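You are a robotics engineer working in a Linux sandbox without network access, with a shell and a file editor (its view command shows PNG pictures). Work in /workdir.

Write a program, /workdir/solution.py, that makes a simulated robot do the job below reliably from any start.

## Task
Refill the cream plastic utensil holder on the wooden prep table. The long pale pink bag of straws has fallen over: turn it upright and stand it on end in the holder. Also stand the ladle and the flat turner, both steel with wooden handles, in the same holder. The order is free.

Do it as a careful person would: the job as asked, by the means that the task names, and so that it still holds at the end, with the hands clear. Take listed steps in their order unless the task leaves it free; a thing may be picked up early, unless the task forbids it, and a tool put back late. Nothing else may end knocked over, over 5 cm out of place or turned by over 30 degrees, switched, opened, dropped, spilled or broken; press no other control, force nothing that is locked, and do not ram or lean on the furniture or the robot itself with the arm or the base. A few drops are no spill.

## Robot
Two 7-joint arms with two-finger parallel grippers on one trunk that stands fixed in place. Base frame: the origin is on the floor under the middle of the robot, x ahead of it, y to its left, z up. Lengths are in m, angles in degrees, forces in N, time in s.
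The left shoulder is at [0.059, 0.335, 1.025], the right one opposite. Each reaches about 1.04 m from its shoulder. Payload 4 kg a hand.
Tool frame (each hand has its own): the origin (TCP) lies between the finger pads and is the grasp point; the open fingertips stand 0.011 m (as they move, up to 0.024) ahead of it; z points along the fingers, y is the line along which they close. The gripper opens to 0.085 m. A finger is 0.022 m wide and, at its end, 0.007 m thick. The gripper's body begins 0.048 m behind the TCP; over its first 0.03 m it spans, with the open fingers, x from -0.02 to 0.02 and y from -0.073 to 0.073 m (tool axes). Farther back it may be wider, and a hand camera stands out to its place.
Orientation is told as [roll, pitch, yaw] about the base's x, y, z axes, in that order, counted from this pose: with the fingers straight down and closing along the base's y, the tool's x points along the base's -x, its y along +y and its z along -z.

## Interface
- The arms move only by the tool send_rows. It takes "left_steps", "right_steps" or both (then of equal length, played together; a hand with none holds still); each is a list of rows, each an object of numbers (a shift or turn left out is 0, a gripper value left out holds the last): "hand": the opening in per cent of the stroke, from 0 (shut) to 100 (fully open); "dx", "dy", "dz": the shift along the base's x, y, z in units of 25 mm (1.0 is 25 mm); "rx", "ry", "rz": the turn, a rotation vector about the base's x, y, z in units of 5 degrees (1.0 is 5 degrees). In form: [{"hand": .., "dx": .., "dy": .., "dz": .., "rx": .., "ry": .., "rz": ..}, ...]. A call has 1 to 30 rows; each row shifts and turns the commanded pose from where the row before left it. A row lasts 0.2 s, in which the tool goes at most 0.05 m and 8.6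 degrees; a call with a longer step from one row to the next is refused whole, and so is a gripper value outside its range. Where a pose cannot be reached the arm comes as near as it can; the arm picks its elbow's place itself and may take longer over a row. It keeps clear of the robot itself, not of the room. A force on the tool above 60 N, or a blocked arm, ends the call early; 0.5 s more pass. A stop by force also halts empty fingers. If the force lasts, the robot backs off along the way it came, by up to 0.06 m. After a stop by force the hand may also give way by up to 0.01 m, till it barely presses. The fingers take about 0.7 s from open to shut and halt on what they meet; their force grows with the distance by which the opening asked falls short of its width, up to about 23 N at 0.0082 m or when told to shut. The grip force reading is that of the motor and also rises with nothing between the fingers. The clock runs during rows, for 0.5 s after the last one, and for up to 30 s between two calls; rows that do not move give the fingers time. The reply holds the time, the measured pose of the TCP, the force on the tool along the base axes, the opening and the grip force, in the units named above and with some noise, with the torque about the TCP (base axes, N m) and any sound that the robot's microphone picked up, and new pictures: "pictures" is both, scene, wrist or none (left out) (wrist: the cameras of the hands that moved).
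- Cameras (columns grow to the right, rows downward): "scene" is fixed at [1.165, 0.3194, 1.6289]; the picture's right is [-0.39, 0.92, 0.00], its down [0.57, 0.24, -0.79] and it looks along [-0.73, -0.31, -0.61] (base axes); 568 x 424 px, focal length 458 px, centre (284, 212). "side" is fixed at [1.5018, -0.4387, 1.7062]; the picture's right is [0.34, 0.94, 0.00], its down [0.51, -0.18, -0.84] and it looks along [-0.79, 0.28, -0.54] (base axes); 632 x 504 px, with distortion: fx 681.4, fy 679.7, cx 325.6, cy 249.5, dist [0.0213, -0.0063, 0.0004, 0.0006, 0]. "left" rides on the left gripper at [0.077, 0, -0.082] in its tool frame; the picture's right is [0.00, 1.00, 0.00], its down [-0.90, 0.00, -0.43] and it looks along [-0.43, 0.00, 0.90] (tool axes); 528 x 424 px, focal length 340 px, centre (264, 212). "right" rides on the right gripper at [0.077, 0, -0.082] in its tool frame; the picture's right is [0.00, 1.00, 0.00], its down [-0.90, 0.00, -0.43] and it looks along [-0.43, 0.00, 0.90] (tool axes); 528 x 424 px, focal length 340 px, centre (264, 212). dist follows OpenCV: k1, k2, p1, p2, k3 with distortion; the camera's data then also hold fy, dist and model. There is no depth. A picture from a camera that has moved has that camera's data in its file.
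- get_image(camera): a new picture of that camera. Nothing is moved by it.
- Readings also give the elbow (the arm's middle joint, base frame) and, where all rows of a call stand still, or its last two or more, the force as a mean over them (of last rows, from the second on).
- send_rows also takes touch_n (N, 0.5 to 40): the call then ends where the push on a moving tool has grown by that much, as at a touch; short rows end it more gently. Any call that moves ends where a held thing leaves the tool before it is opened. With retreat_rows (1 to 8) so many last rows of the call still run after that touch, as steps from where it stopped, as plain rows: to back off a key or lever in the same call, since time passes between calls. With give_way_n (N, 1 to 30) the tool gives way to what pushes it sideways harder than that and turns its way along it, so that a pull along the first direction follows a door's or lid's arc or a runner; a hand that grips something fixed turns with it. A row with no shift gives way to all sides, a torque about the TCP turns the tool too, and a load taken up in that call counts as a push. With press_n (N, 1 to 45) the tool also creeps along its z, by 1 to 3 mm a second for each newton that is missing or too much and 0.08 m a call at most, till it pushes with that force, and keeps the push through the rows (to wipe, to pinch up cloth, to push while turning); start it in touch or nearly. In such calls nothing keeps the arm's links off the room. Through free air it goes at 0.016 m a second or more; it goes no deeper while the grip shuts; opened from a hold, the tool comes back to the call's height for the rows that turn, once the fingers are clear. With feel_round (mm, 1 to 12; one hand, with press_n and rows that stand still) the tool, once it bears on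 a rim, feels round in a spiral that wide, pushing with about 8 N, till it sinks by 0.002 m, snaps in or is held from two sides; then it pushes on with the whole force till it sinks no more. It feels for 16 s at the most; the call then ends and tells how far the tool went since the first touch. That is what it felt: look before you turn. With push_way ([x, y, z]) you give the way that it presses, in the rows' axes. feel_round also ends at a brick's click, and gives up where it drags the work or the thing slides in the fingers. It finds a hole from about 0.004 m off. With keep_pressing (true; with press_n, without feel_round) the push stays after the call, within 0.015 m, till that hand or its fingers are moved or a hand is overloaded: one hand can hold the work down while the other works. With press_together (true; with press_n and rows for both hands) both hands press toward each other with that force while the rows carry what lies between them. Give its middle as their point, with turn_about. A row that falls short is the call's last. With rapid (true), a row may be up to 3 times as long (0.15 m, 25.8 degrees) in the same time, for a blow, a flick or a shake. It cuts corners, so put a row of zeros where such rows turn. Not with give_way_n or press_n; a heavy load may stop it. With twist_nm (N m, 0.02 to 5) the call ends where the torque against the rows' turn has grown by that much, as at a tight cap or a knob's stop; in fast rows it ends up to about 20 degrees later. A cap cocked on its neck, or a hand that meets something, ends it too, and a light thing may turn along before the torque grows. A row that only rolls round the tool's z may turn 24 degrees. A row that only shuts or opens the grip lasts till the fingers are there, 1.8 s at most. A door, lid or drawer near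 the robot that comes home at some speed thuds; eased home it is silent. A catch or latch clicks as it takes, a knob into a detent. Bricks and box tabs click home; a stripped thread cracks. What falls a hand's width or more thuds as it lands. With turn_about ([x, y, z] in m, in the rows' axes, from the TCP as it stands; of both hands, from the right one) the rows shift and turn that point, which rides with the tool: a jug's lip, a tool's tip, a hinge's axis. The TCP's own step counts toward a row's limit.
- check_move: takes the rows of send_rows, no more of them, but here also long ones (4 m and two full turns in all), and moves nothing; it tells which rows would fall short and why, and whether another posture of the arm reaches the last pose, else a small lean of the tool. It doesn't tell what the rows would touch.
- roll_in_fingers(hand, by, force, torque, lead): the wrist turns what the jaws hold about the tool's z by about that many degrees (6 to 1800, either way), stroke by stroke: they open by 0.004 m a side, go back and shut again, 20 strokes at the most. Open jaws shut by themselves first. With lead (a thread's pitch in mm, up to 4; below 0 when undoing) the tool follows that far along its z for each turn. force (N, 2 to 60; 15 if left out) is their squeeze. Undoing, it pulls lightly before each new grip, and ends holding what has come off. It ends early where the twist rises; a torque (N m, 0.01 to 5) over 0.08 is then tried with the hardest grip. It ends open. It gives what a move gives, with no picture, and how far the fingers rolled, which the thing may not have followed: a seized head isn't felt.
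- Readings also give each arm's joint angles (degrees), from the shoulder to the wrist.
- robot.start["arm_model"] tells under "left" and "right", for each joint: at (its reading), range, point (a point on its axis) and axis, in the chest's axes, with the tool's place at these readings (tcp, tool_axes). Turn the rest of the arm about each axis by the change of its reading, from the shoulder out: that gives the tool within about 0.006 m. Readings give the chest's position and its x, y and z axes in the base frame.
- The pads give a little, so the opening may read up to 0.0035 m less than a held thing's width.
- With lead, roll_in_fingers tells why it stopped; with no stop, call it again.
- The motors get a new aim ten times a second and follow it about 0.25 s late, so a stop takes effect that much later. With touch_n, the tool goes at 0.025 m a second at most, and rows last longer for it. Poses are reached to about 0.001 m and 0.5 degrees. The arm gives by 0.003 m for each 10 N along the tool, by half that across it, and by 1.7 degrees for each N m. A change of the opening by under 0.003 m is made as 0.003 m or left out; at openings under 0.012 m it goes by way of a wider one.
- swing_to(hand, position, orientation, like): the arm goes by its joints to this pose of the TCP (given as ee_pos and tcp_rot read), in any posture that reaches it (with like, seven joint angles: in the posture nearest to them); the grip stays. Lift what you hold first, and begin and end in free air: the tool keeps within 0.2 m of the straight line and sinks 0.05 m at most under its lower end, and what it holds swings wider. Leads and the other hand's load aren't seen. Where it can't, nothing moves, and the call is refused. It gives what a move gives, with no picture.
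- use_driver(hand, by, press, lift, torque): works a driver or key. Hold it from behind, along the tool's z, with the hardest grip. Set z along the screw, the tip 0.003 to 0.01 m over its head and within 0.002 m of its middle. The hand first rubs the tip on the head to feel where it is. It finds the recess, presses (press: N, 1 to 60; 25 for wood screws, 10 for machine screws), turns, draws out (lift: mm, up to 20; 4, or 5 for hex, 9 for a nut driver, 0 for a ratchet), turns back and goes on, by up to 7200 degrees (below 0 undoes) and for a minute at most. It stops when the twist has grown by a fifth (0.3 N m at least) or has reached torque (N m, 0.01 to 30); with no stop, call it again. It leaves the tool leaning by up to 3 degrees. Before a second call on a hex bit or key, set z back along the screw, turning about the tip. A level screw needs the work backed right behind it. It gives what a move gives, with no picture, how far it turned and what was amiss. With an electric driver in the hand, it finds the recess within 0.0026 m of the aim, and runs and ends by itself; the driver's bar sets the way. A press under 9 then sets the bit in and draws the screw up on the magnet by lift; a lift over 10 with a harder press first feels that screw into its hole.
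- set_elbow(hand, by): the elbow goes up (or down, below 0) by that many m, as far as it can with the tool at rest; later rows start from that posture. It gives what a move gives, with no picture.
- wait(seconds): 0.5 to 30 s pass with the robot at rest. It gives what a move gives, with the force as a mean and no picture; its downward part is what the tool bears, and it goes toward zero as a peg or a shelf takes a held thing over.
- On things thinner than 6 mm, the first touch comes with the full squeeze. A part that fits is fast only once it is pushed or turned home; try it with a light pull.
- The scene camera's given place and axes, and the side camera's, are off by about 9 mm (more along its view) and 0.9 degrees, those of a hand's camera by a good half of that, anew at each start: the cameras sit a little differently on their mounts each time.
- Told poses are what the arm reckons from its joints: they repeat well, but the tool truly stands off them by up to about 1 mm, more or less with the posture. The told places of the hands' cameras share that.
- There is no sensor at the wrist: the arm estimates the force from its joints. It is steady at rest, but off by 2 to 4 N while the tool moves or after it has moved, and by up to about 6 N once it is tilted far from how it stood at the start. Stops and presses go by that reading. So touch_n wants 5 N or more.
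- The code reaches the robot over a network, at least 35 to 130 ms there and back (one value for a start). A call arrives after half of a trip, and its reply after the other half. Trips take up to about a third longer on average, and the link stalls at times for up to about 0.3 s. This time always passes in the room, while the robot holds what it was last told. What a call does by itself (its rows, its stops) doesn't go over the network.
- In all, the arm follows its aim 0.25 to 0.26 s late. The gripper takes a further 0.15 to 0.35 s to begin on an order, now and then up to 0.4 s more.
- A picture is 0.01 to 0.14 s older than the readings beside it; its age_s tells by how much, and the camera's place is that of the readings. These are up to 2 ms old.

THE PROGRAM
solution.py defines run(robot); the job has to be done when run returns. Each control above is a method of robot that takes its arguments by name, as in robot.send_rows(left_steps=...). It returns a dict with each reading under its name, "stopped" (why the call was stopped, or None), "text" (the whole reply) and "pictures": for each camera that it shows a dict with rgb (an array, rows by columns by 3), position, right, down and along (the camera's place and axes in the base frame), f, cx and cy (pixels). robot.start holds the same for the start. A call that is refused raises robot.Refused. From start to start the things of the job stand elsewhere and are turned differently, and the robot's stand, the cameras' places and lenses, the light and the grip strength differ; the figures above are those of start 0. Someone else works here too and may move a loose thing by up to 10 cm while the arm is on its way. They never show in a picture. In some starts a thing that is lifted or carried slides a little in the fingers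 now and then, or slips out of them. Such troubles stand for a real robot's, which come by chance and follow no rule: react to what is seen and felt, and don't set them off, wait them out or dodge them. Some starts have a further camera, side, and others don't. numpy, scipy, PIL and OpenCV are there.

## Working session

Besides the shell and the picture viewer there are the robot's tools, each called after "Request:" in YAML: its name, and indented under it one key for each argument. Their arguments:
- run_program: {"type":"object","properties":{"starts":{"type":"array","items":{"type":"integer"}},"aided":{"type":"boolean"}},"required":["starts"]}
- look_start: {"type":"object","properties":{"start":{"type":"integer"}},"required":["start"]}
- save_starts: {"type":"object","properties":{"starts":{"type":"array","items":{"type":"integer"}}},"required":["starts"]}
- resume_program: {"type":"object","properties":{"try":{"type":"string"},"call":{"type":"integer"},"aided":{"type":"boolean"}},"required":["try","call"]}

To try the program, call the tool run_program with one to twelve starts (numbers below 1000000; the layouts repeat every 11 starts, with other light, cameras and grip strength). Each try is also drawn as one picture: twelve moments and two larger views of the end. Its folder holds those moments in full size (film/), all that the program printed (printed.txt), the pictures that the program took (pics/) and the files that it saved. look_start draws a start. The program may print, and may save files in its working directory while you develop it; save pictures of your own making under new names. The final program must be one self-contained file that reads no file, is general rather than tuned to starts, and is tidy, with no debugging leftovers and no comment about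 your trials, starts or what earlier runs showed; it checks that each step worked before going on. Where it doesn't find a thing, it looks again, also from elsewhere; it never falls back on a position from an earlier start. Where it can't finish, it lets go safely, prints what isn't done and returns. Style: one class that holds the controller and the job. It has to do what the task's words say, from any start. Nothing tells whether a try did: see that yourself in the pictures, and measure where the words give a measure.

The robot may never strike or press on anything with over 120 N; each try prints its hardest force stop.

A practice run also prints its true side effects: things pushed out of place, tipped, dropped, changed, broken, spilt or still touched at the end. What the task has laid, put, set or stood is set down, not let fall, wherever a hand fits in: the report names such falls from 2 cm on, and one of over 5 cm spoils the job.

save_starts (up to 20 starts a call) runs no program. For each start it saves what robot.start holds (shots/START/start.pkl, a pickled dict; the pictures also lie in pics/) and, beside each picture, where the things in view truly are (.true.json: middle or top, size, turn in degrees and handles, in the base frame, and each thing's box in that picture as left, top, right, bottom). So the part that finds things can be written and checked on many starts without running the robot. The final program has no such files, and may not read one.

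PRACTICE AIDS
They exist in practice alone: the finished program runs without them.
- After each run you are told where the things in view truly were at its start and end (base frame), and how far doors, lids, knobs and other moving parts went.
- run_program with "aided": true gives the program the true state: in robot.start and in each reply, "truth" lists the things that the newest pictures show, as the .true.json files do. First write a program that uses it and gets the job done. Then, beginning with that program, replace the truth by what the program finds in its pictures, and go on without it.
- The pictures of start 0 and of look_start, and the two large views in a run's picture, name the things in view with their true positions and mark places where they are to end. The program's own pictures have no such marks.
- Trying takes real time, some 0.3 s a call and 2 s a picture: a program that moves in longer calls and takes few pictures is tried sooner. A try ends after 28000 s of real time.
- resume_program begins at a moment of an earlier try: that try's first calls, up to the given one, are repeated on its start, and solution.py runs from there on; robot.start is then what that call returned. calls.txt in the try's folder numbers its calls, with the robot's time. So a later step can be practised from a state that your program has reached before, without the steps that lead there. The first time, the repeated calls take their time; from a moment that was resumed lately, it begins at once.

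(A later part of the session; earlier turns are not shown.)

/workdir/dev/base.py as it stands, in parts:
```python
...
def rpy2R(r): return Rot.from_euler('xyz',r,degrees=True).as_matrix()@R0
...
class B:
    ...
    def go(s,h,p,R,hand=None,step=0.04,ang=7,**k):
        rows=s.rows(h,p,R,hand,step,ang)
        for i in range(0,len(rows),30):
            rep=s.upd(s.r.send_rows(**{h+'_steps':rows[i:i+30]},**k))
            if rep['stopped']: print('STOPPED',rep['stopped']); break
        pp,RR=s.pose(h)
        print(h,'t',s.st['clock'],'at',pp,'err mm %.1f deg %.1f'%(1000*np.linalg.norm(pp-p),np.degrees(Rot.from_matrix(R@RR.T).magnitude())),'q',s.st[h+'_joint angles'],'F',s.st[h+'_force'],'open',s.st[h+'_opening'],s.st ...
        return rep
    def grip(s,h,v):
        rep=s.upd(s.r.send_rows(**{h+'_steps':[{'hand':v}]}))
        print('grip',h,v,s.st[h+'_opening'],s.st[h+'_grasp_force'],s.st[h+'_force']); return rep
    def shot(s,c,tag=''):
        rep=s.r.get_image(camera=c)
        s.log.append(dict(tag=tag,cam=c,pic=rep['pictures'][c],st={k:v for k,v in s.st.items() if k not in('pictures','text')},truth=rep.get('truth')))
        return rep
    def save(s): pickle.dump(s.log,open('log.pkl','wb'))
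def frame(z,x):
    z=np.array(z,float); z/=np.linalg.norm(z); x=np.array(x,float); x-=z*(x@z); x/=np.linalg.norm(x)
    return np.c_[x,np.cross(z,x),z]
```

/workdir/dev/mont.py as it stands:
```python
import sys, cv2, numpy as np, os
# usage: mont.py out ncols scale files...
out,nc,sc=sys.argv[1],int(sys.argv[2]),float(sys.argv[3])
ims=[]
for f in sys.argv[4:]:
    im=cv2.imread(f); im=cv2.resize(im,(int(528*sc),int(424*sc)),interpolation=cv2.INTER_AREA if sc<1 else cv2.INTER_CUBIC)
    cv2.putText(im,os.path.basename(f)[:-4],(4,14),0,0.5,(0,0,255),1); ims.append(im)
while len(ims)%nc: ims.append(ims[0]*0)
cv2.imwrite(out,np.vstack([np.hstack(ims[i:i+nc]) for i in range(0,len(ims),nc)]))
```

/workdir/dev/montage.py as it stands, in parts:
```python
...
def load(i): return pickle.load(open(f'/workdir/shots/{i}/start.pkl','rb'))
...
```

View /workdir/dev/m.png

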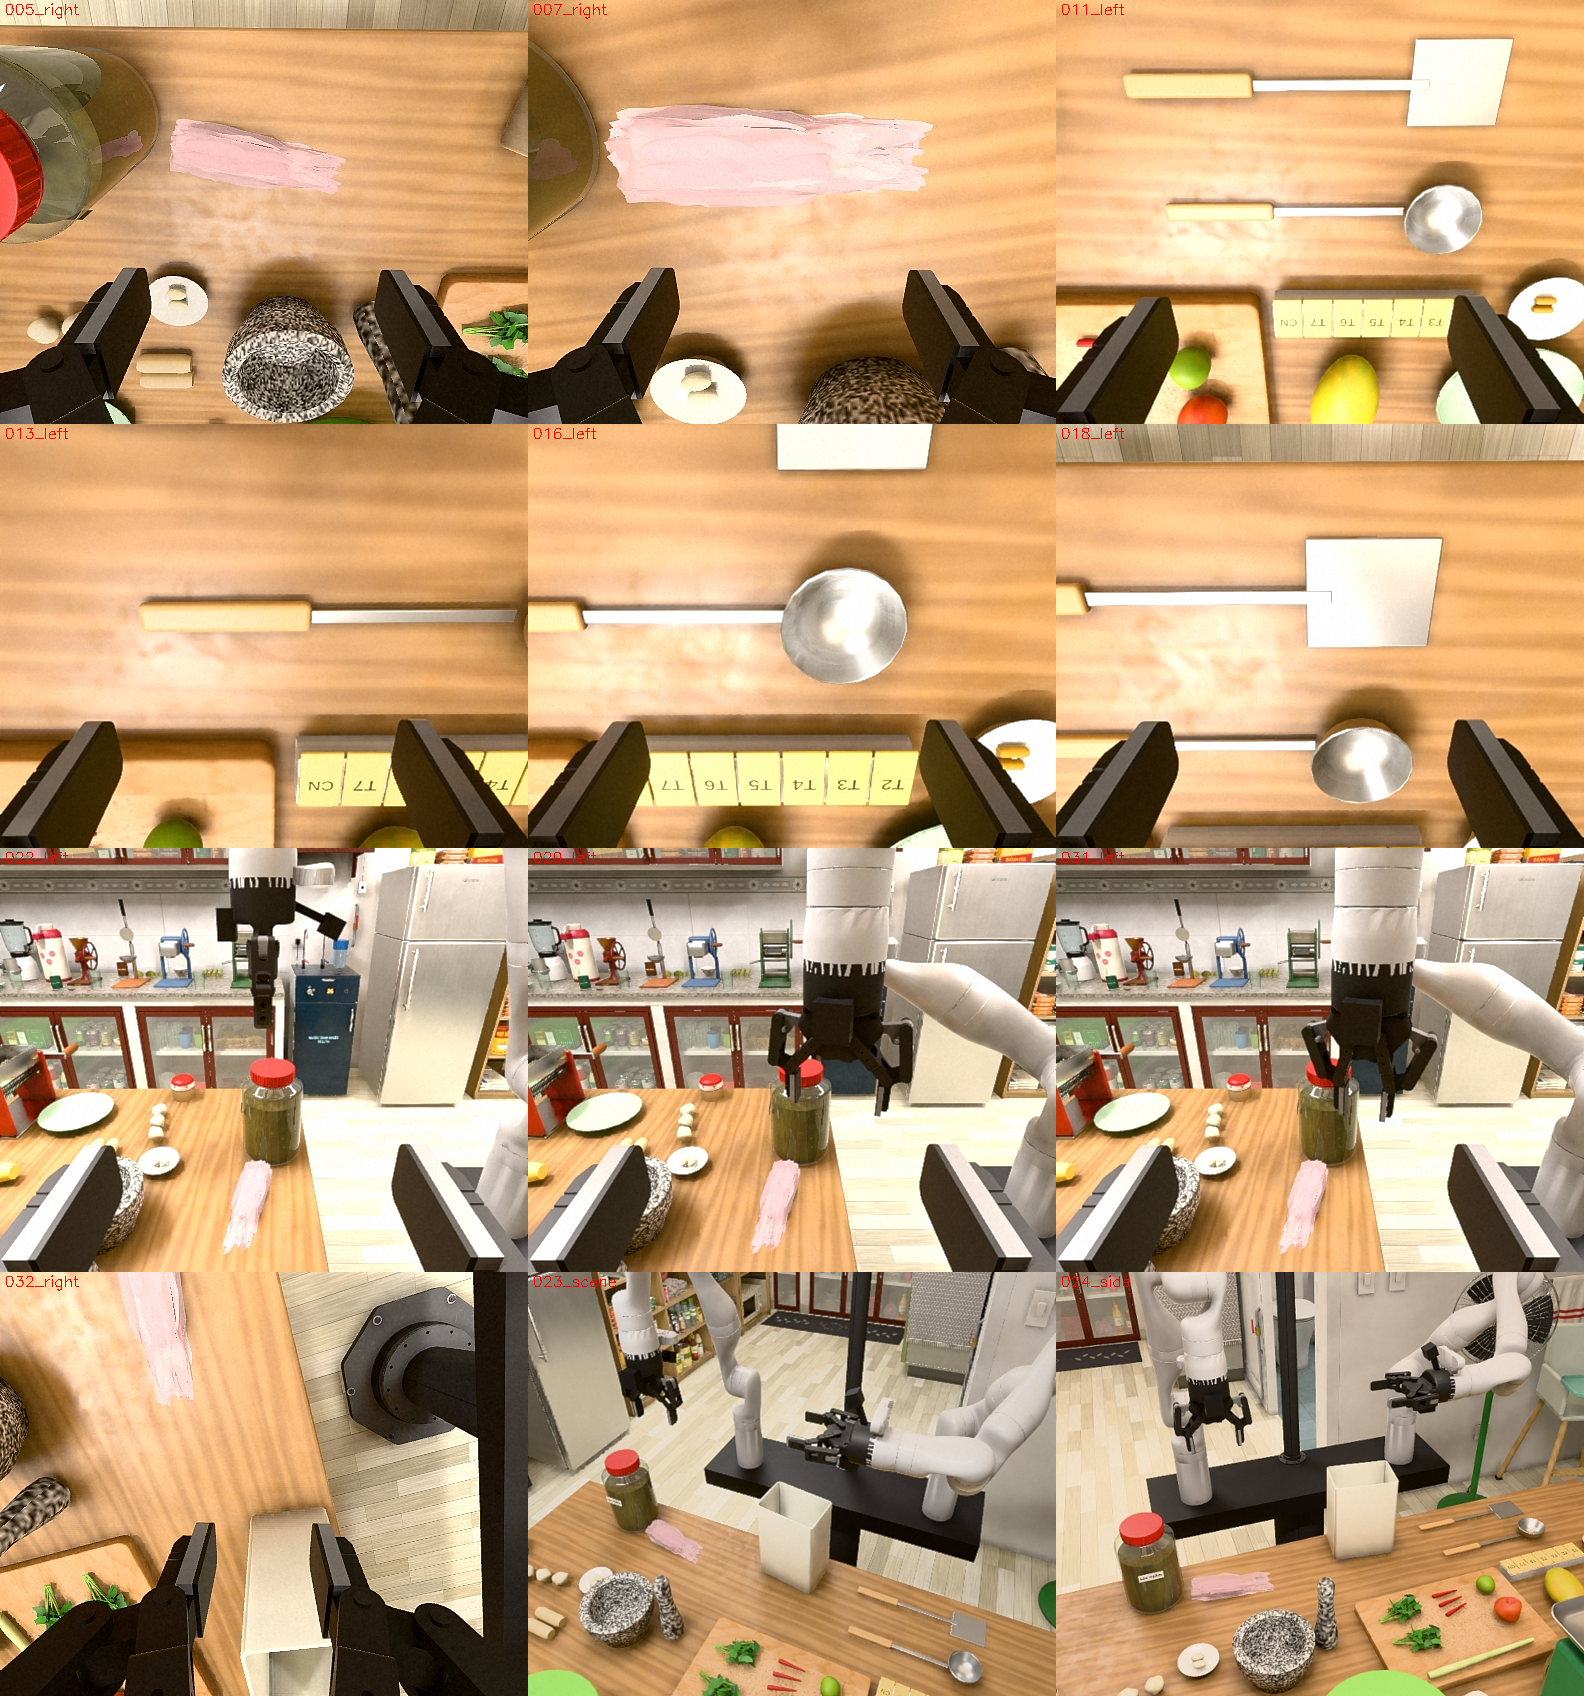

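```bash
cd /workdir; cat > dev/g.py <<'E'
import pickle, numpy as np, cv2, sys
sys.path.insert(0,'dev'); from base import *
L=pickle.load(open('runs/002_start0/log.pkl','rb'))
for i,e in enumerate(L): print(i,e['cam'],e['st']['right_ee_pos'],e['st']['right_tcp_rot'],e['st']['right_opening'])
def proj(pic,P):
    d=P-pic['position']; z=d@pic['along']; return np.stack([pic['cx']+pic['f']*(d@pic['right'])/z,pic['cy']+pic['f']*(d@pic['down'])/z],-1)
def ortho(e,ax,sc=2000):
    p=np.array(e['st']['right_ee_pos']); R=rpy2R(e['st']['right_tcp_rot'])
    a,z=np.meshgrid(np.arange(-0.12,0.12,1/sc),np.arange(-0.24,0.06,1/sc))
    P=p+a[...,None]*R[:,ax]+z[...,None]*R[:,2]
    uv=proj(e['pic'],P).astype(np.float32)
    im=cv2.remap(e['pic']['rgb'],uv[...,0],uv[...,1],cv2.INTER_CUBIC)
    im=(255*(im/255.)**0.6).astype(np.uint8)
    for k in np.arange(-0.12,0.121,0.02):
        x=int((k+0.12)*sc); cv2.line(im,(x,0),(x,im.shape[0]),(0,255,255) if abs(k)>1e-6 else (255,0,0),1)
    for k in np.arange(-0.24,0.061,0.02):
        y=int((k+0.24)*sc); cv2.line(im,(0,y),(im.shape[1],y),(0,255,255) if abs(k)>1e-6 else (255,0,0),1)
    return im
cv2.imwrite('dev/m.png',np.hstack([ortho(L[10],0),ortho(L[11],1),ortho(L[12],1),ortho(L[14],1)])[:,:,::-1])
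E
python3 dev/g.py
```

```text
0 left [0.3695, -0.0718, 1.1738] [0.0, -0.1, 0.0] 0.0853
1 right [0.5005, -0.3108, 1.0504] [0.1, 0.0, 0.0] 0.0853
2 right [0.5502, -0.3097, 0.8998] [-0.3, 0.1, -11.2] 0.0853
3 left [0.4983, -0.3094, 1.1491] [0.1, -0.3, 0.1] 0.0853
4 left [0.4983, -0.3095, 1.1491] [0.1, -0.3, 0.1] 0.0853
5 left [0.4986, -0.3095, 1.1491] [0.2, -0.2, 0.1] 0.0853
6 left [0.4987, -0.3092, 1.149] [0.1, -0.2, 0.1] 0.0853
7 left [0.4987, -0.3095, 1.149] [0.1, -0.2, 0.1] 0.0853
8 scene [0.4987, -0.3095, 1.149] [0.1, -0.2, 0.1] 0.0853
9 side [0.4987, -0.3095, 1.149] [0.1, -0.2, 0.1] 0.0853
10 left [0.4498, -0.1994, 1.0804] [-0.1, -0.1, 0.0] 0.0853
11 left [0.4494, -0.1993, 1.0798] [0.0, 0.0, 73.0] 0.0853
12 left [0.4492, -0.1991, 1.08] [0.0, 0.1, 73.0] 0.0384
13 right [0.4492, -0.1991, 1.08] [0.0, 0.1, 73.0] 0.0384
14 left [0.4492, -0.1991, 1.0799] [0.0, 0.1, 73.0] 0.0
15 right [0.4492, -0.1991, 1.0799] [0.0, 0.1, 73.0] 0.0
```

View /workdir/dev/m.png

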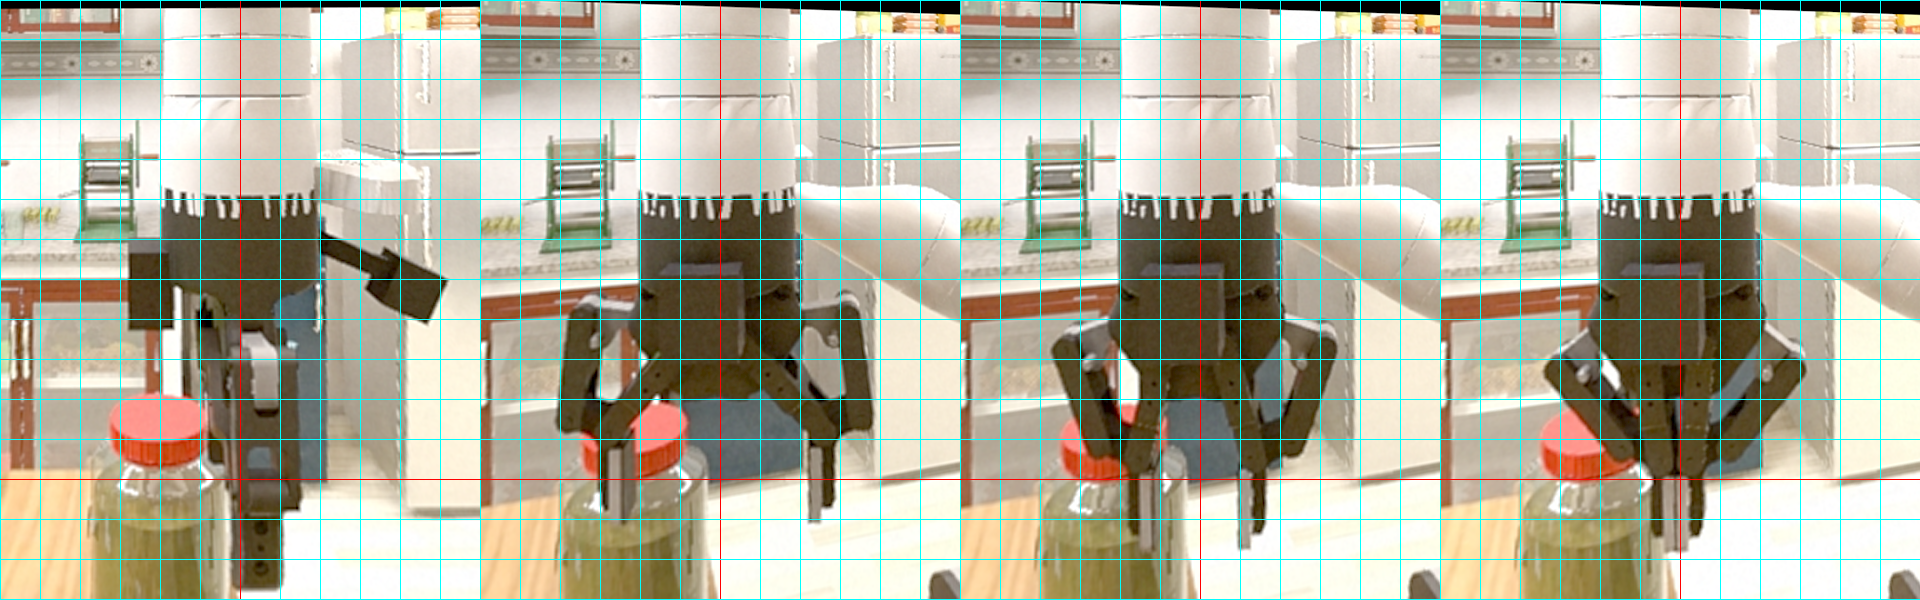

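```bash
cd /workdir; cat >> dev/base.py <<'E'
def tr(st,name):
    for t in st['truth']:
        if t['name']==name: return t
def rot(axis,deg):
    a=np.array(axis,float); return Rot.from_rotvec(a/np.linalg.norm(a)*np.radians(deg)).as_matrix()
def show(rep,names=('straw bag','utensil holder','ladle','turner')):
    for t in rep.get('truth') or []:
        if t['name'] in names: print('    ',t['name'],t['centre'],'yaw',t['yaw'],'tilt',t['tilt'],t['foot_top_z'])
Z=np.array([0,0,1.])
E
cat dev/base.py > solution.py; cat >> solution.py <<'E'
def run(robot):
    b=B(robot); st=robot.start
    bag=tr(st,'straw bag'); hol=tr(st,'utensil holder')
    c=np.array(bag['centre']); ya=np.radians(bag['yaw']-90); u=np.array([np.cos(ya),np.sin(ya),0])
    R=frame(-Z,u); p=c-0.015*u; p[2]=0.803
    b.go('left',[0.42,0.25,1.2],rpy2R([0,0,90])); b.shot('left')
    b.go('right',[p[0],p[1],1.15],R); b.shot('right')
    b.go('right',p+0.05*Z,R); b.shot('right')
    b.go('right',p,R,touch_n=6)
    b.grip('right',0); show(b.shot('right'))
    b.go('right',[p[0],p[1],1.05],R); show(b.shot('right'))
    R2=frame([0,1,0],Z); p2=np.array([0.5,-0.17,1.06])
    b.go('right',p2,R2); show(b.shot('right'))
    print(robot.wait(seconds=1)['right_force'])
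    # look at the bag from the left hand
    b.go('left',[0.5,0.02,1.05],frame([0,-1,0.1],Z)); show(b.shot('left','front'))
    b.go('right',p2,rot(Z,-50)@R2); b.shot('left','rot')
    b.go('left',[0.62,-0.03,1.05],rot(Z,-40)@frame([0,-1,0.1],Z)); b.shot('left','side')
    b.go('left',[0.5,0.02,1.15],frame([0,-1,0.1],Z))
    b.go('right',p2,R2)
    top=p2+np.array([0,0.008,0.11])
    b.go('left',[0.45,0.0,1.22],rpy2R([0,0,90]))
    th=np.radians(20); z=np.array([np.sin(th),0,-np.cos(th)])
    RL=frame(z,[1,0,0]); g=top-0.022*Z-0.022*z
    b.go('left',g-0.06*z+np.array([0,0.08,0]),RL,hand=70); b.shot('left')
    b.go('left',g-0.06*z,RL); b.shot('left'); b.shot('right')
    b.go('left',g,RL,touch_n=6); b.shot('left'); b.shot('right'); b.shot('scene')
    b.grip('left',0); b.shot('left'); show(b.shot('right'))
    b.grip('right',100); show(b.shot('right'))
    b.go('right',p2-np.array([0,0.12,0]),R2); show(b.shot('right'))
    hc=np.array(hol['centre']); Rh=rot(Z,hol['yaw']-90)
    off=g-top
    e=np.array([hc[0],hc[1],0])+Rh@np.array([0,-0.015,0])
    b.go('left',g+0.05*Z,RL)
    b.go('left',e+Z*1.2+Rh@off,Rh@RL); b.shot('left'); b.shot('right')
    b.go('left',e+Z*1.0+Rh@off,Rh@RL); b.shot('left')
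    b.go('left',e+Z*0.965+Rh@off,Rh@RL,touch_n=5); show(b.shot('left')); b.shot('side')
    b.grip('left',b.st['left_opening']/0.085*100+12); show(b.shot('left'))
    b.go('left',e+Z*1.1+Rh@off,Rh@RL); show(b.shot('left'))
    robot.wait(seconds=2); show(b.shot('left'))
    b.save()
E
```

```text
(no output)
```

Request:
run_program:
  starts: [0]
  aided: true

```text
start 0: the program crashed; ended at 18 s after 9 calls; force stops 0; side effects: farbag4 is still touched; picture: runs/003_start0/film.png
truly, at the start (base frame, m): ladle middle [0.58, 0.342, 0.793], turned 90.0 degrees; turner middle [0.47, 0.34, 0.784], turned 90.0 degrees; straw bag middle [0.526, -0.31, 0.795], turned 169.0 degrees; utensil holder middle [0.471, 0.02, 0.885], turned 82.0 degrees
truly, at the end (base frame, m): ladle middle [0.58, 0.342, 0.793], turned 90.0 degrees; turner middle [0.47, 0.34, 0.784], turned 90.0 degrees; straw bag middle [0.524, -0.313, 0.798]; sour plum jar middle [0.48, -0.48, 0.88], turned 90.0 degrees; garlic clove middle [0.701, -0.42, 0.795], turned 90.0 degrees; sauce dish middle [0.71, -0.42, 0.791], turned 90.0 degrees; garlic clove middle [0.719, -0.42, 0.795], turned 90.0 degrees; stone mortar middle [0.77, -0.28, 0.823], turned 90.0 degrees; stone pestle middle [0.74, -0.165, 0.865], turned 90.0 degrees; dough ball middle [0.74, -0.506, 0.797], turned 170.0 degrees; dough ball middle [0.75, -0.553, 0.797], turned 130.0 degrees; spring roll middle [0.828, -0.45, 0.793], turned 90.0 degrees; utensil holder middle [0.471, 0.02, 0.885], turned 82.0 degrees; spring roll middle [0.86, -0.45, 0.793], turned 90.0 degrees; dough ball middle [0.76, -0.6, 0.797], turned 90.0 degrees; basil bunch middle [0.74, 0.0, 0.816], turned 100.0 degrees
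left t 3.2 at [0.4206 0.2498 1.2002] err mm 0.7 deg 0.1 q [-3.6, 9.6, -20.5, 68.2, 3.4, 102.8, 74.1] F [-0.4, -1.2, 0.9] open 0.0853 0.0
right t 7.0 at [ 0.5224 -0.3259  1.1492] err mm 1.6 deg 0.2 q [13.5, 21.4, 22.0, 62.0, -7.8, 98.1, 85.0] F [-0.5, 0.7, -1.0] open 0.0853 0.1
right t 9.5 at [ 0.5232 -0.3245  0.8536] err mm 0.6 deg 0.2 q [12.0, 33.8, 17.3, 99.9, -12.8, 48.1, 90.1] F [2.4, -0.2, 1.3] open 0.0853 0.2
right t 12.2 at [ 0.5231 -0.3251  0.8033] err mm 0.5 deg 0.2 q [11.2, 38.9, 16.3, 102.4, -15.6, 40.8, 92.5] F [2.2, 0.2, 2.2] open 0.0853 0.0
grip right 0 0.0048 11.3 [2.9, -0.7, 2.5]
     ladle [0.58, 0.342, 0.793] yaw 90.0 tilt 0 [0.78, 0.806]
     turner [0.47, 0.34, 0.784] yaw 90.0 tilt 1 [0.778, 0.79]
Traceback (most recent call last):
  File "solution.py", line 55, in run
    b.grip('right',0); show(b.shot('right'))
                       ~~~~^^^^^^^^^^^^^^^^^
  File "solution.py", line 44, in show
    if t['name'] in names: print('    ',t['name'],t['centre'],'yaw',t['yaw'],'tilt',t['tilt'],t['foot_top_z'])
                                                                    ~^^^^^^^
KeyError: 'yaw'
```

```bash
cd /workdir; ls runs/003_start0/pics runs/003_start0/film; P=runs/003_start0/pics; python3 dev/mont.py dev/m.png 3 1 $(ls $P/*_right.png | tail -3) $(ls runs/003_start0/film/*.png | tail -3)
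```

```text
runs/003_start0/film:
00_0s.png
01_0s.png
02_7s.png
03_7s.png
04_7s.png
05_12s.png
06_12s.png
07_18s.png
08_18s.png
09_18s.png
10_18s.png
11_18s.png

runs/003_start0/pics:
000_left.json
000_left.png
000_right.json
000_right.png
000_scene.json
000_scene.png
000_side.json
000_side.png
002_left.json
002_left.png
005_right.json
005_right.png
007_right.json
007_right.png
012_right.json
012_right.png
```

View /workdir/dev/m.png

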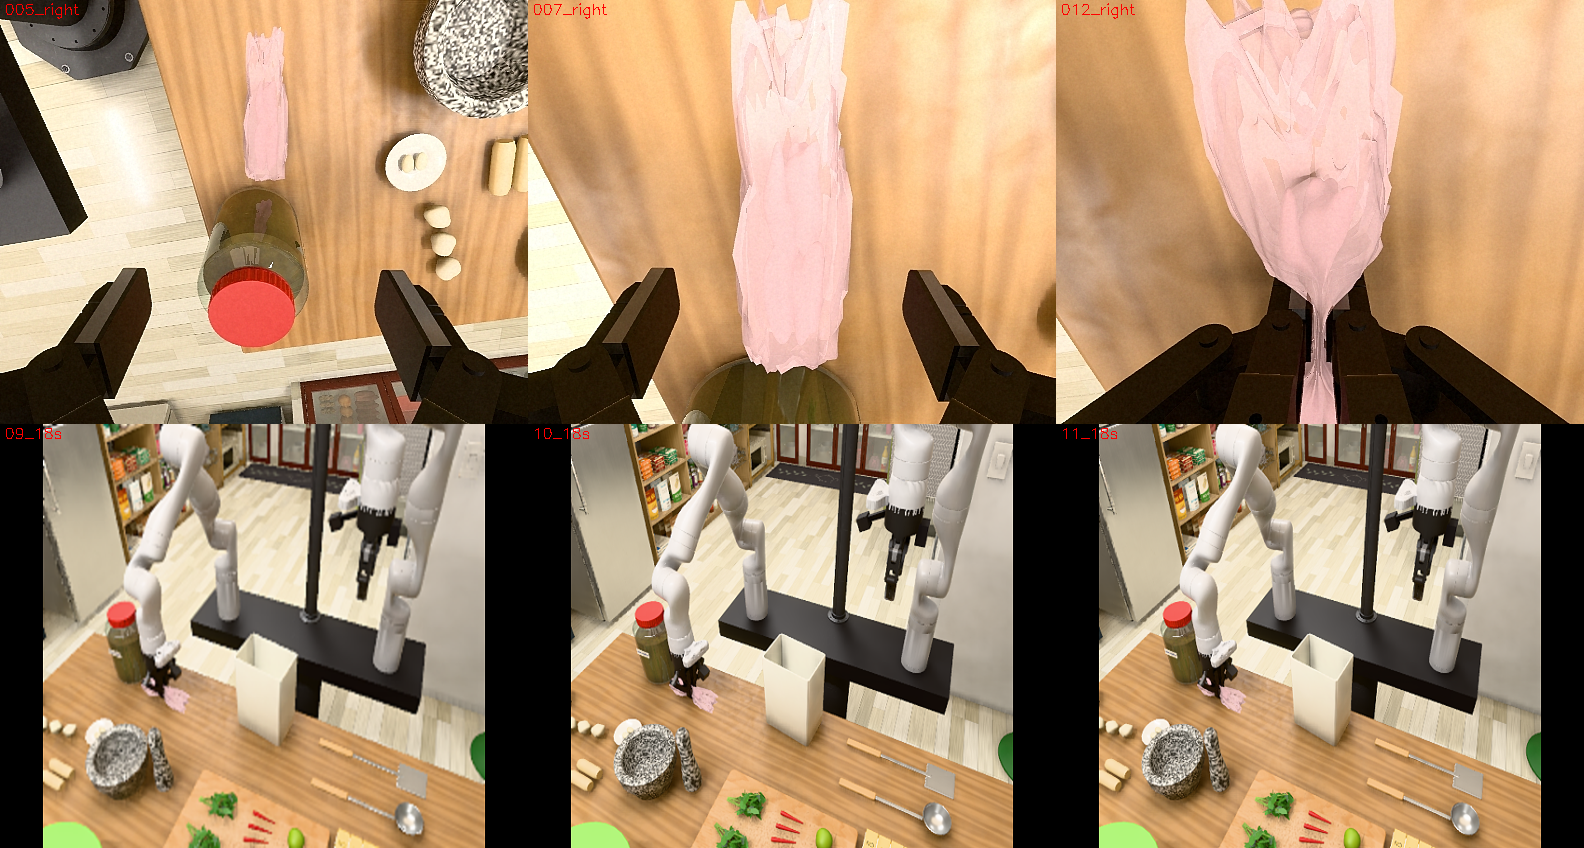

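```bash
cd /workdir; python3 - <<'E'
s=open('dev/base.py').read()
s=s.replace("print('    ',t['name'],t['centre'],'yaw',t['yaw'],'tilt',t['tilt'],t['foot_top_z'])","print('    ',t)")
s=s.replace("def show(rep,names=('straw bag','utensil holder','ladle','turner'))","def show(rep,names=('straw bag',))")
open('dev/base.py','w').write(s)
E
cat dev/base.py > solution.py; cat >> solution.py <<'E'
def run(robot):
    b=B(robot); st=robot.start
    bag=tr(st,'straw bag'); hol=tr(st,'utensil holder')
    c=np.array(bag['centre']); ya=np.radians(bag['yaw']-90); u=np.array([np.cos(ya),np.sin(ya),0])
    R=frame(-Z,u); p=c-0.015*u; p[2]=0.803
    b.go('left',[0.42,0.25,1.2],rpy2R([0,0,90])); 
    b.go('right',[p[0],p[1],1.15],R)
    b.go('right',p+0.05*Z,R)
    b.go('right',p,R,touch_n=6)
    for v in (70,60,50,40,30):
        b.grip('right',v); show(b.shot('right'))
    b.go('right',[p[0],p[1],1.05],R); show(b.shot('right')); b.shot('side')
    R2=frame([0,1,0],Z); p2=np.array([0.5,-0.17,1.06])
    b.go('right',p2,R2); show(b.shot('right'))
    print(robot.wait(seconds=1)['right_force'])
    # look at the bag from the left hand
    b.go('left',[0.5,0.02,1.05],frame([0,-1,0.1],Z)); show(b.shot('left','front'))
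    b.go('right',p2,rot(Z,-50)@R2); b.shot('left','rot')
    b.go('left',[0.62,-0.03,1.05],rot(Z,-40)@frame([0,-1,0.1],Z)); b.shot('left','side')
    b.go('left',[0.5,0.02,1.15],frame([0,-1,0.1],Z))
    b.go('right',p2,R2)
    top=p2+np.array([0,0.008,0.11])
    b.go('left',[0.45,0.0,1.22],rpy2R([0,0,90]))
    th=np.radians(20); z=np.array([np.sin(th),0,-np.cos(th)])
    RL=frame(z,[1,0,0]); g=top-0.028*Z-0.022*z
    b.go('left',g-0.07*z+np.array([0,0.08,0]),RL,hand=70); b.shot('left')
    b.go('left',g-0.07*z,RL); b.shot('left'); b.shot('right')
    b.go('left',g,RL,touch_n=6); b.shot('left'); b.shot('right'); b.shot('scene')
    for v in (40,25,12):
        b.grip('left',v); b.shot('left'); show(b.shot('right'))
    b.grip('right',100); show(b.shot('right'))
    b.go('right',p2-np.array([0,0.15,0]),R2); show(b.shot('right'))
    hc=np.array(hol['centre']); Rh=rot(Z,hol['yaw']-90)
    off=g-top
    e=np.array([hc[0],hc[1],0])+Rh@np.array([0,-0.015,0])
    b.go('left',g+0.05*Z,RL)
    b.go('left',e+Z*1.2+Rh@off,Rh@RL); b.shot('left'); b.shot('right')
    b.go('left',e+Z*1.0+Rh@off,Rh@RL); b.shot('left')
    b.go('left',e+Z*0.975+Rh@off,Rh@RL,touch_n=5); show(b.shot('left')); b.shot('side')
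    b.grip('left',45); show(b.shot('left'))
    b.go('left',e+Z*1.1+Rh@off,Rh@RL); show(b.shot('left'))
    robot.wait(seconds=2); show(b.shot('left'))
    b.save()
E
```

```text
(no output)
```

Request:
run_program:
  starts: [0]
  aided: true

```text
start 0: the program ran to its end; ended at 83 s after 66 calls; force stops 0; side effects: farbag4 on the floor; picture: runs/004_start0/film.png
truly, at the start (base frame, m): ladle middle [0.58, 0.342, 0.793], turned 90.0 degrees; turner middle [0.47, 0.34, 0.784], turned 90.0 degrees; straw bag middle [0.526, -0.31, 0.795], turned 169.0 degrees; utensil holder middle [0.471, 0.02, 0.885], turned 82.0 degrees
truly, at the end (base frame, m): ladle middle [0.58, 0.342, 0.793], turned 90.0 degrees; utensil box top [0.471, 0.02, 0.784], turned 82.0 degrees; turner middle [0.47, 0.34, 0.784], turned 90.0 degrees; utensil holder middle [0.471, 0.02, 0.885], turned 82.0 degrees; sour plum jar middle [0.48, -0.48, 0.88], turned 90.0 degrees; garlic clove middle [0.701, -0.42, 0.795], turned 90.0 degrees; stone pestle middle [0.74, -0.165, 0.865], turned 90.0 degrees; sauce dish middle [0.71, -0.42, 0.791], turned 90.0 degrees; garlic clove middle [0.719, -0.42, 0.795], turned 90.0 degrees; stone mortar middle [0.77, -0.28, 0.823], turned 90.0 degrees; basil bunch middle [0.74, 0.0, 0.816], turned 100.0 degrees; chilli middle [0.72, 0.12, 0.807], turned 90.0 degrees; dough ball middle [0.74, -0.506, 0.797], turned 170.0 degrees; chilli middle [0.745, 0.12, 0.807], turned 98.0 degrees; dough ball middle [0.75, -0.553, 0.797], turned 130.0 degrees; chilli middle [0.77, 0.12, 0.807], turned 106.0 degrees
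 1.007]], 'top_z': 1.163}
grip left 25 0.0211 0.2 [-0.4, -0.5, 2.0]
     {'name': 'straw bag', 'centre': [0.498, -0.162, 1.07], 'corners': [[0.472, -0.148, 1.107], [0.473, -0.176, 1.007], [0.526, -0.173, 1.007], [0.529, -0.15, 1.007]], 'top_z': 1.162}
grip left 12 0.0076 0.9 [-0.4, -0.5, 1.8]
     {'name': 'straw bag', 'centre': [0.498, -0.162, 1.071], 'corners': [[0.471, -0.149, 1.108], [0.473, -0.176, 1.007], [0.526, -0.173, 1.007], [0.529, -0.15, 1.007]], 'top_z': 1.162}
grip right 100 0.0848 0.1 [1.4, 3.5, 3.2]
     {'name': 'straw bag', 'centre': [0.495, -0.161, 1.066], 'corners': [[0.467, -0.153, 1.014], [0.468, -0.173, 1.0], [0.52, -0.17, 1.0], [0.525, -0.148, 1.0]], 'top_z': 1.162}
right t 68.8 at [ 0.5004 -0.3187  1.0604] err mm 1.4 deg 0.4 q [-43.8, 51.9, -16.6, 87.6, -56.7, 103.4, 138.5] F [2.4, 1.5, 2.9] open 0.0848 0.1
     {'name': 'straw bag', 'centre': [0.495, -0.163, 1.066], 'corners': [[0.471, -0.15, 1.106], [0.467, -0.175, 1.0], [0.52, -0.172, 0.999], [0.524, -0.15, 0.999]], 'top_z': 1.161}
left t 70.0 at [ 0.4926 -0.1614  1.1712] err mm 41.5 deg 0.2 q [56.7, 52.2, 15.7, 2.4, 2.8, 113.0, -47.0] F [-1.0, 0.3, -0.1] open 0.0076 1.1
left t 72.6 at [0.4613 0.0063 1.1929] err mm 0.3 deg 0.2 q [55.0, 16.4, 13.9, 63.8, 7.0, 83.8, -33.9] F [-0.3, -0.7, 1.4] open 0.0104 0.0
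left t 74.8 at [0.4609 0.0058 0.9931] err mm 0.8 deg 0.3 q [57.3, 20.2, 15.0, 95.9, 9.0, 48.5, -40.8] F [-0.8, -1.0, 1.3] open 0.0104 0.0
left t 76.6 at [0.4611 0.0067 0.9673] err mm 0.7 deg 0.4 q [56.4, 21.7, 14.6, 98.9, 8.4, 43.7, -40.8] F [-1.5, -2.4, 1.8] open 0.0104 0.1
     {'name': 'straw bag', 'centre': [0.379, -0.103, 0.016], 'corners': [[0.294, -0.099, 0.013], [0.298, -0.15, 0.027], [0.472, -0.094, 0.012], [0.464, -0.063, 0.011]], 'top_z': 0.037}
grip left 45 0.0384 0.1 [-1.4, -2.3, 1.8]
     {'name': 'straw bag', 'centre': [0.379, -0.103, 0.016], 'corners': [[0.294, -0.099, 0.013], [0.298, -0.15, 0.027], [0.472, -0.094, 0.012], [0.464, -0.063, 0.011]], 'top_z': 0.037}
left t 79.8 at [0.4619 0.0062 1.0926] err mm 0.4 deg 0.3 q [55.9, 16.3, 13.8, 82.3, 8.2, 65.8, -37.3] F [0.7, -0.5, 0.0] open 0.0384 0.0
     {'name': 'straw bag', 'centre': [0.379, -0.103, 0.016], 'corners': [[0.294, -0.099, 0.013], [0.298, -0.15, 0.027], [0.472, -0.094, 0.012], [0.464, -0.063, 0.011]], 'top_z': 0.037}
     {'name': 'straw bag', 'centre': [0.379, -0.103, 0.016], 'corners': [[0.294, -0.099, 0.013], [0.298, -0.15, 0.027], [0.472, -0.094, 0.012], [0.464, -0.063, 0.011]], 'top_z': 0.037}
```

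```bash
cd /workdir; D=$(ls -d runs/* | tail -1); cut -c1-220 $D/printed.txt; ls $D/pics/*.png | xargs -n1 basename | tr '\n' ' '
```

```text
left t 3.2 at [0.421  0.2496 1.1997] err mm 1.1 deg 0.1 q [-3.6, 9.7, -20.5, 68.2, 3.4, 102.7, 74.2] F [0.2, -0.1, 0.2] open 0.0853 0.0
right t 7.0 at [ 0.5225 -0.3261  1.1496] err mm 1.6 deg 0.2 q [13.8, 21.3, 22.5, 62.1, -7.9, 98.0, 85.2] F [0.0, -0.3, 0.1] open 0.0853 0.1
right t 9.4 at [ 0.5235 -0.3238  0.8528] err mm 1.0 deg 0.4 q [11.9, 34.0, 17.3, 99.6, -13.4, 48.4, 90.7] F [0.5, 0.7, 0.4] open 0.0853 0.0
right t 12.1 at [ 0.5228 -0.3248  0.8033] err mm 0.5 deg 0.1 q [10.7, 38.8, 15.3, 102.4, -14.6, 40.7, 91.7] F [1.4, 1.3, 0.3] open 0.0853 0.1
grip right 70 0.0601 0.1 [1.4, 1.3, 0.4]
     {'name': 'straw bag', 'centre': [0.526, -0.31, 0.795], 'size': [0.06, 0.034, 0.19], 'yaw': 169.0, 'tilt': 92, 'foot_top_z': [0.773, 0.818]}
grip right 60 0.0512 0.3 [1.4, 1.1, 0.5]
     {'name': 'straw bag', 'centre': [0.524, -0.313, 0.794], 'corners': [[0.481, -0.399, 0.79], [0.533, -0.409, 0.801], [0.56, -0.226, 0.788], [0.529, -0.22, 0.788]], 'top_z': 0.812}
grip right 50 0.0416 0.9 [1.4, 1.1, 0.6]
     {'name': 'straw bag', 'centre': [0.524, -0.313, 0.794], 'corners': [[0.481, -0.398, 0.79], [0.534, -0.409, 0.801], [0.561, -0.226, 0.788], [0.516, -0.229, 0.799]], 'top_z': 0.813}
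grip right 40 0.0321 1.4 [1.3, -1.1, 0.1]
     {'name': 'straw bag', 'centre': [0.524, -0.313, 0.795], 'corners': [[0.48, -0.397, 0.794], [0.534, -0.408, 0.802], [0.56, -0.225, 0.789], [0.528, -0.22, 0.791]], 'top_z': 0.815}
grip right 30 0.0248 2.0 [0.2, -1.6, 1.8]
     {'name': 'straw bag', 'centre': [0.524, -0.313, 0.796], 'corners': [[0.48, -0.396, 0.794], [0.535, -0.407, 0.802], [0.559, -0.226, 0.79], [0.527, -0.22, 0.79]], 'top_z': 0.818}
right t 27.0 at [ 0.5242 -0.3244  1.0481] err mm 2.2 deg 0.2 q [14.9, 22.1, 21.5, 79.6, -7.8, 79.9, 85.7] F [1.2, 1.7, -1.7] open 0.0248 1.5
     {'name': 'straw bag', 'centre': [0.526, -0.313, 1.032], 'corners': [[0.482, -0.395, 1.032], [0.536, -0.406, 1.039], [0.561, -0.229, 1.016], [0.517, -0.231, 1.031]], 'top_z': 1.06}
right t 30.5 at [ 0.4993 -0.1698  1.0608] err mm 1.1 deg 0.4 q [-20.0, 44.8, -1.7, 102.7, -73.4, 99.4, 148.4] F [1.7, 0.9, 3.9] open 0.0248 1.2
     {'name': 'straw bag', 'centre': [0.498, -0.16, 1.071], 'corners': [[0.472, -0.146, 1.107], [0.472, -0.175, 1.008], [0.525, -0.171, 1.007], [0.528, -0.149, 1.008]], 'top_z': 1.163}
[2.9, 3.1, 3.3]
left t 35.9 at [0.4992 0.0201 1.0497] err mm 0.9 deg 0.4 q [-21.7, 54.0, -33.3, 107.8, -81.4, 71.1, 155.2] F [-3.0, -0.4, 2.6] open 0.0853 0.0
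     {'name': 'straw bag', 'centre': [0.498, -0.16, 1.071], 'corners': [[0.472, -0.146, 1.107], [0.472, -0.176, 1.008], [0.525, -0.171, 1.007], [0.528, -0.148, 1.007]], 'top_z': 1.163}
right t 39.2 at [ 0.5016 -0.1703  1.061 ] err mm 1.9 deg 7.8 q [-7.4, 33.4, 12.6, 144.7, -114.5, 95.0, 174.7] F [-0.2, 3.3, 3.1] open 0.0248 1.0
left t 41.9 at [ 0.6057 -0.0244  1.0498] err mm 15.4 deg 4.4 q [6.2, 87.9, -32.7, 9.1, -61.2, 114.9, 93.1] F [-0.1, 1.2, 0.5] open 0.0853 0.1
left t 44.5 at [0.5009 0.0207 1.1497] err mm 1.2 deg 0.4 q [-24.2, 41.9, -37.0, 105.4, -82.7, 72.6, 141.4] F [-0.7, 0.4, 1.0] open 0.0853 0.1
right t 46.5 at [ 0.4995 -0.1705  1.0595] err mm 0.9 deg 0.2 q [-16.3, 44.3, 4.1, 103.2, -75.0, 102.2, 149.6] F [3.4, 2.8, 3.1] open 0.0248 1.0
left t 50.2 at [0.4504 0.0014 1.2181] err mm 2.4 deg 1.2 q [38.9, 32.9, -2.0, 28.7, 0.5, 117.4, 49.7] F [1.7, 0.5, 0.6] open 0.0853 0.1
left t 53.7 at [ 0.4686 -0.0821  1.2285] err mm 0.1 deg 0.5 q [58.6, 32.8, 15.8, 30.9, 6.0, 102.9, -44.5] F [-0.1, 0.2, 1.1] open 0.0592 0.0
left t 55.3 at [ 0.4683 -0.1223  1.2277] err mm 39.7 deg 0.4 q [57.4, 44.0, 15.5, 8.3, 4.3, 114.6, -45.4] F [0.1, 0.0, 1.6] open 0.0592 0.0
left t 59.4 at [ 0.4923 -0.1623  1.1629] err mm 0.4 deg 0.4 q [58.2, 48.4, 15.0, 13.1, 4.0, 106.4, -47.4] F [-0.3, -0.7, 1.8] open 0.0592 0.0
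grip left 40 0.0344 0.0 [-0.4, -0.5, 2.0]
     {'name': 'straw bag', 'centre': [0.498, -0.161, 1.07], 'corners': [[0.472, -0.146, 1.106], [0.473, -0.177, 1.007], [0.526, -0.173, 1.008], [0.529, -0.151, 1.007]], 'top_z': 1.163}
grip left 25 0.0211 0.2 [-0.4, -0.5, 2.0]
     {'name': 'straw bag', 'centre': [0.498, -0.162, 1.07], 'corners': [[0.472, -0.148, 1.107], [0.473, -0.176, 1.007], [0.526, -0.173, 1.007], [0.529, -0.15, 1.007]], 'top_z': 1.162}
grip left 12 0.0076 0.9 [-0.4, -0.5, 1.8]
     {'name': 'straw bag', 'centre': [0.498, -0.162, 1.071], 'corners': [[0.471, -0.149, 1.108], [0.473, -0.176, 1.007], [0.526, -0.173, 1.007], [0.529, -0.15, 1.007]], 'top_z': 1.162}
grip right 100 0.0848 0.1 [1.4, 3.5, 3.2]
     {'name': 'straw bag', 'centre': [0.495, -0.161, 1.066], 'corners': [[0.467, -0.153, 1.014], [0.468, -0.173, 1.0], [0.52, -0.17, 1.0], [0.525, -0.148, 1.0]], 'top_z': 1.162}
right t 68.8 at [ 0.5004 -0.3187  1.0604] err mm 1.4 deg 0.4 q [-43.8, 51.9, -16.6, 87.6, -56.7, 103.4, 138.5] F [2.4, 1.5, 2.9] open 0.0848 0.1
     {'name': 'straw bag', 'centre': [0.495, -0.163, 1.066], 'corners': [[0.471, -0.15, 1.106], [0.467, -0.175, 1.0], [0.52, -0.172, 0.999], [0.524, -0.15, 0.999]], 'top_z': 1.161}
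left t 70.0 at [ 0.4926 -0.1614  1.1712] err mm 41.5 deg 0.2 q [56.7, 52.2, 15.7, 2.4, 2.8, 113.0, -47.0] F [-1.0, 0.3, -0.1] open 0.0076 1.1
left t 72.6 at [0.4613 0.0063 1.1929] err mm 0.3 deg 0.2 q [55.0, 16.4, 13.9, 63.8, 7.0, 83.8, -33.9] F [-0.3, -0.7, 1.4] open 0.0104 0.0
left t 74.8 at [0.4609 0.0058 0.9931] err mm 0.8 deg 0.3 q [57.3, 20.2, 15.0, 95.9, 9.0, 48.5, -40.8] F [-0.8, -1.0, 1.3] open 0.0104 0.0
left t 76.6 at [0.4611 0.0067 0.9673] err mm 0.7 deg 0.4 q [56.4, 21.7, 14.6, 98.9, 8.4, 43.7, -40.8] F [-1.5, -2.4, 1.8] open 0.0104 0.1
     {'name': 'straw bag', 'centre': [0.379, -0.103, 0.016], 'corners': [[0.294, -0.099, 0.013], [0.298, -0.15, 0.027], [0.472, -0.094, 0.012], [0.464, -0.063, 0.011]], 'top_z': 0.037}
grip left 45 0.0384 0.1 [-1.4, -2.3, 1.8]
     {'name': 'straw bag', 'centre': [0.379, -0.103, 0.016], 'corners': [[0.294, -0.099, 0.013], [0.298, -0.15, 0.027], [0.472, -0.094, 0.012], [0.464, -0.063, 0.011]], 'top_z': 0.037}
left t 79.8 at [0.4619 0.0062 1.0926] err mm 0.4 deg 0.3 q [55.9, 16.3, 13.8, 82.3, 8.2, 65.8, -37.3] F [0.7, -0.5, 0.0] open 0.0384 0.0
     {'name': 'straw bag', 'centre': [0.379, -0.103, 0.016], 'corners': [[0.294, -0.099, 0.013], [0.298, -0.15, 0.027], [0.472, -0.094, 0.012], [0.464, -0.063, 0.011]], 'top_z': 0.037}
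     {'name': 'straw bag', 'centre': [0.379, -0.103, 0.016], 'corners': [[0.294, -0.099, 0.013], [0.298, -0.15, 0.027], [0.472, -0.094, 0.012], [0.464, -0.063, 0.011]], 'top_z': 0.037}
000_left.png 000_right.png 000_scene.png 000_side.png 008_right.png 011_right.png 013_right.png 015_right.png 017_right.png 020_right.png 021_side.png 023_right.png 027_left.png 030_left.png 032_left.png 039_left.png 042_left.png 043_right.png 045_left.png 046_right.png 047_scene.png 049_left.png 050_right.png 052_left.png 053_right.png 055_left.png 056_right.png 059_right.png 061_right.png 065_left.png 066_right.png 068_left.png 070_left.png 071_side.png 074_left.png 076_left.png 078_left.png 
```

```bash
cd /workdir; P=runs/004_start0/pics; python3 dev/mont.py dev/m.png 4 0.8 $P/017_right.png $P/021_side.png $P/027_left.png $P/030_left.png $P/032_left.png $P/042_left.png $P/045_left.png $P/046_right.png $P/055_left.png $P/056_right.png $P/061_right.png $P/065_left.png
```

```text
(no output)
```

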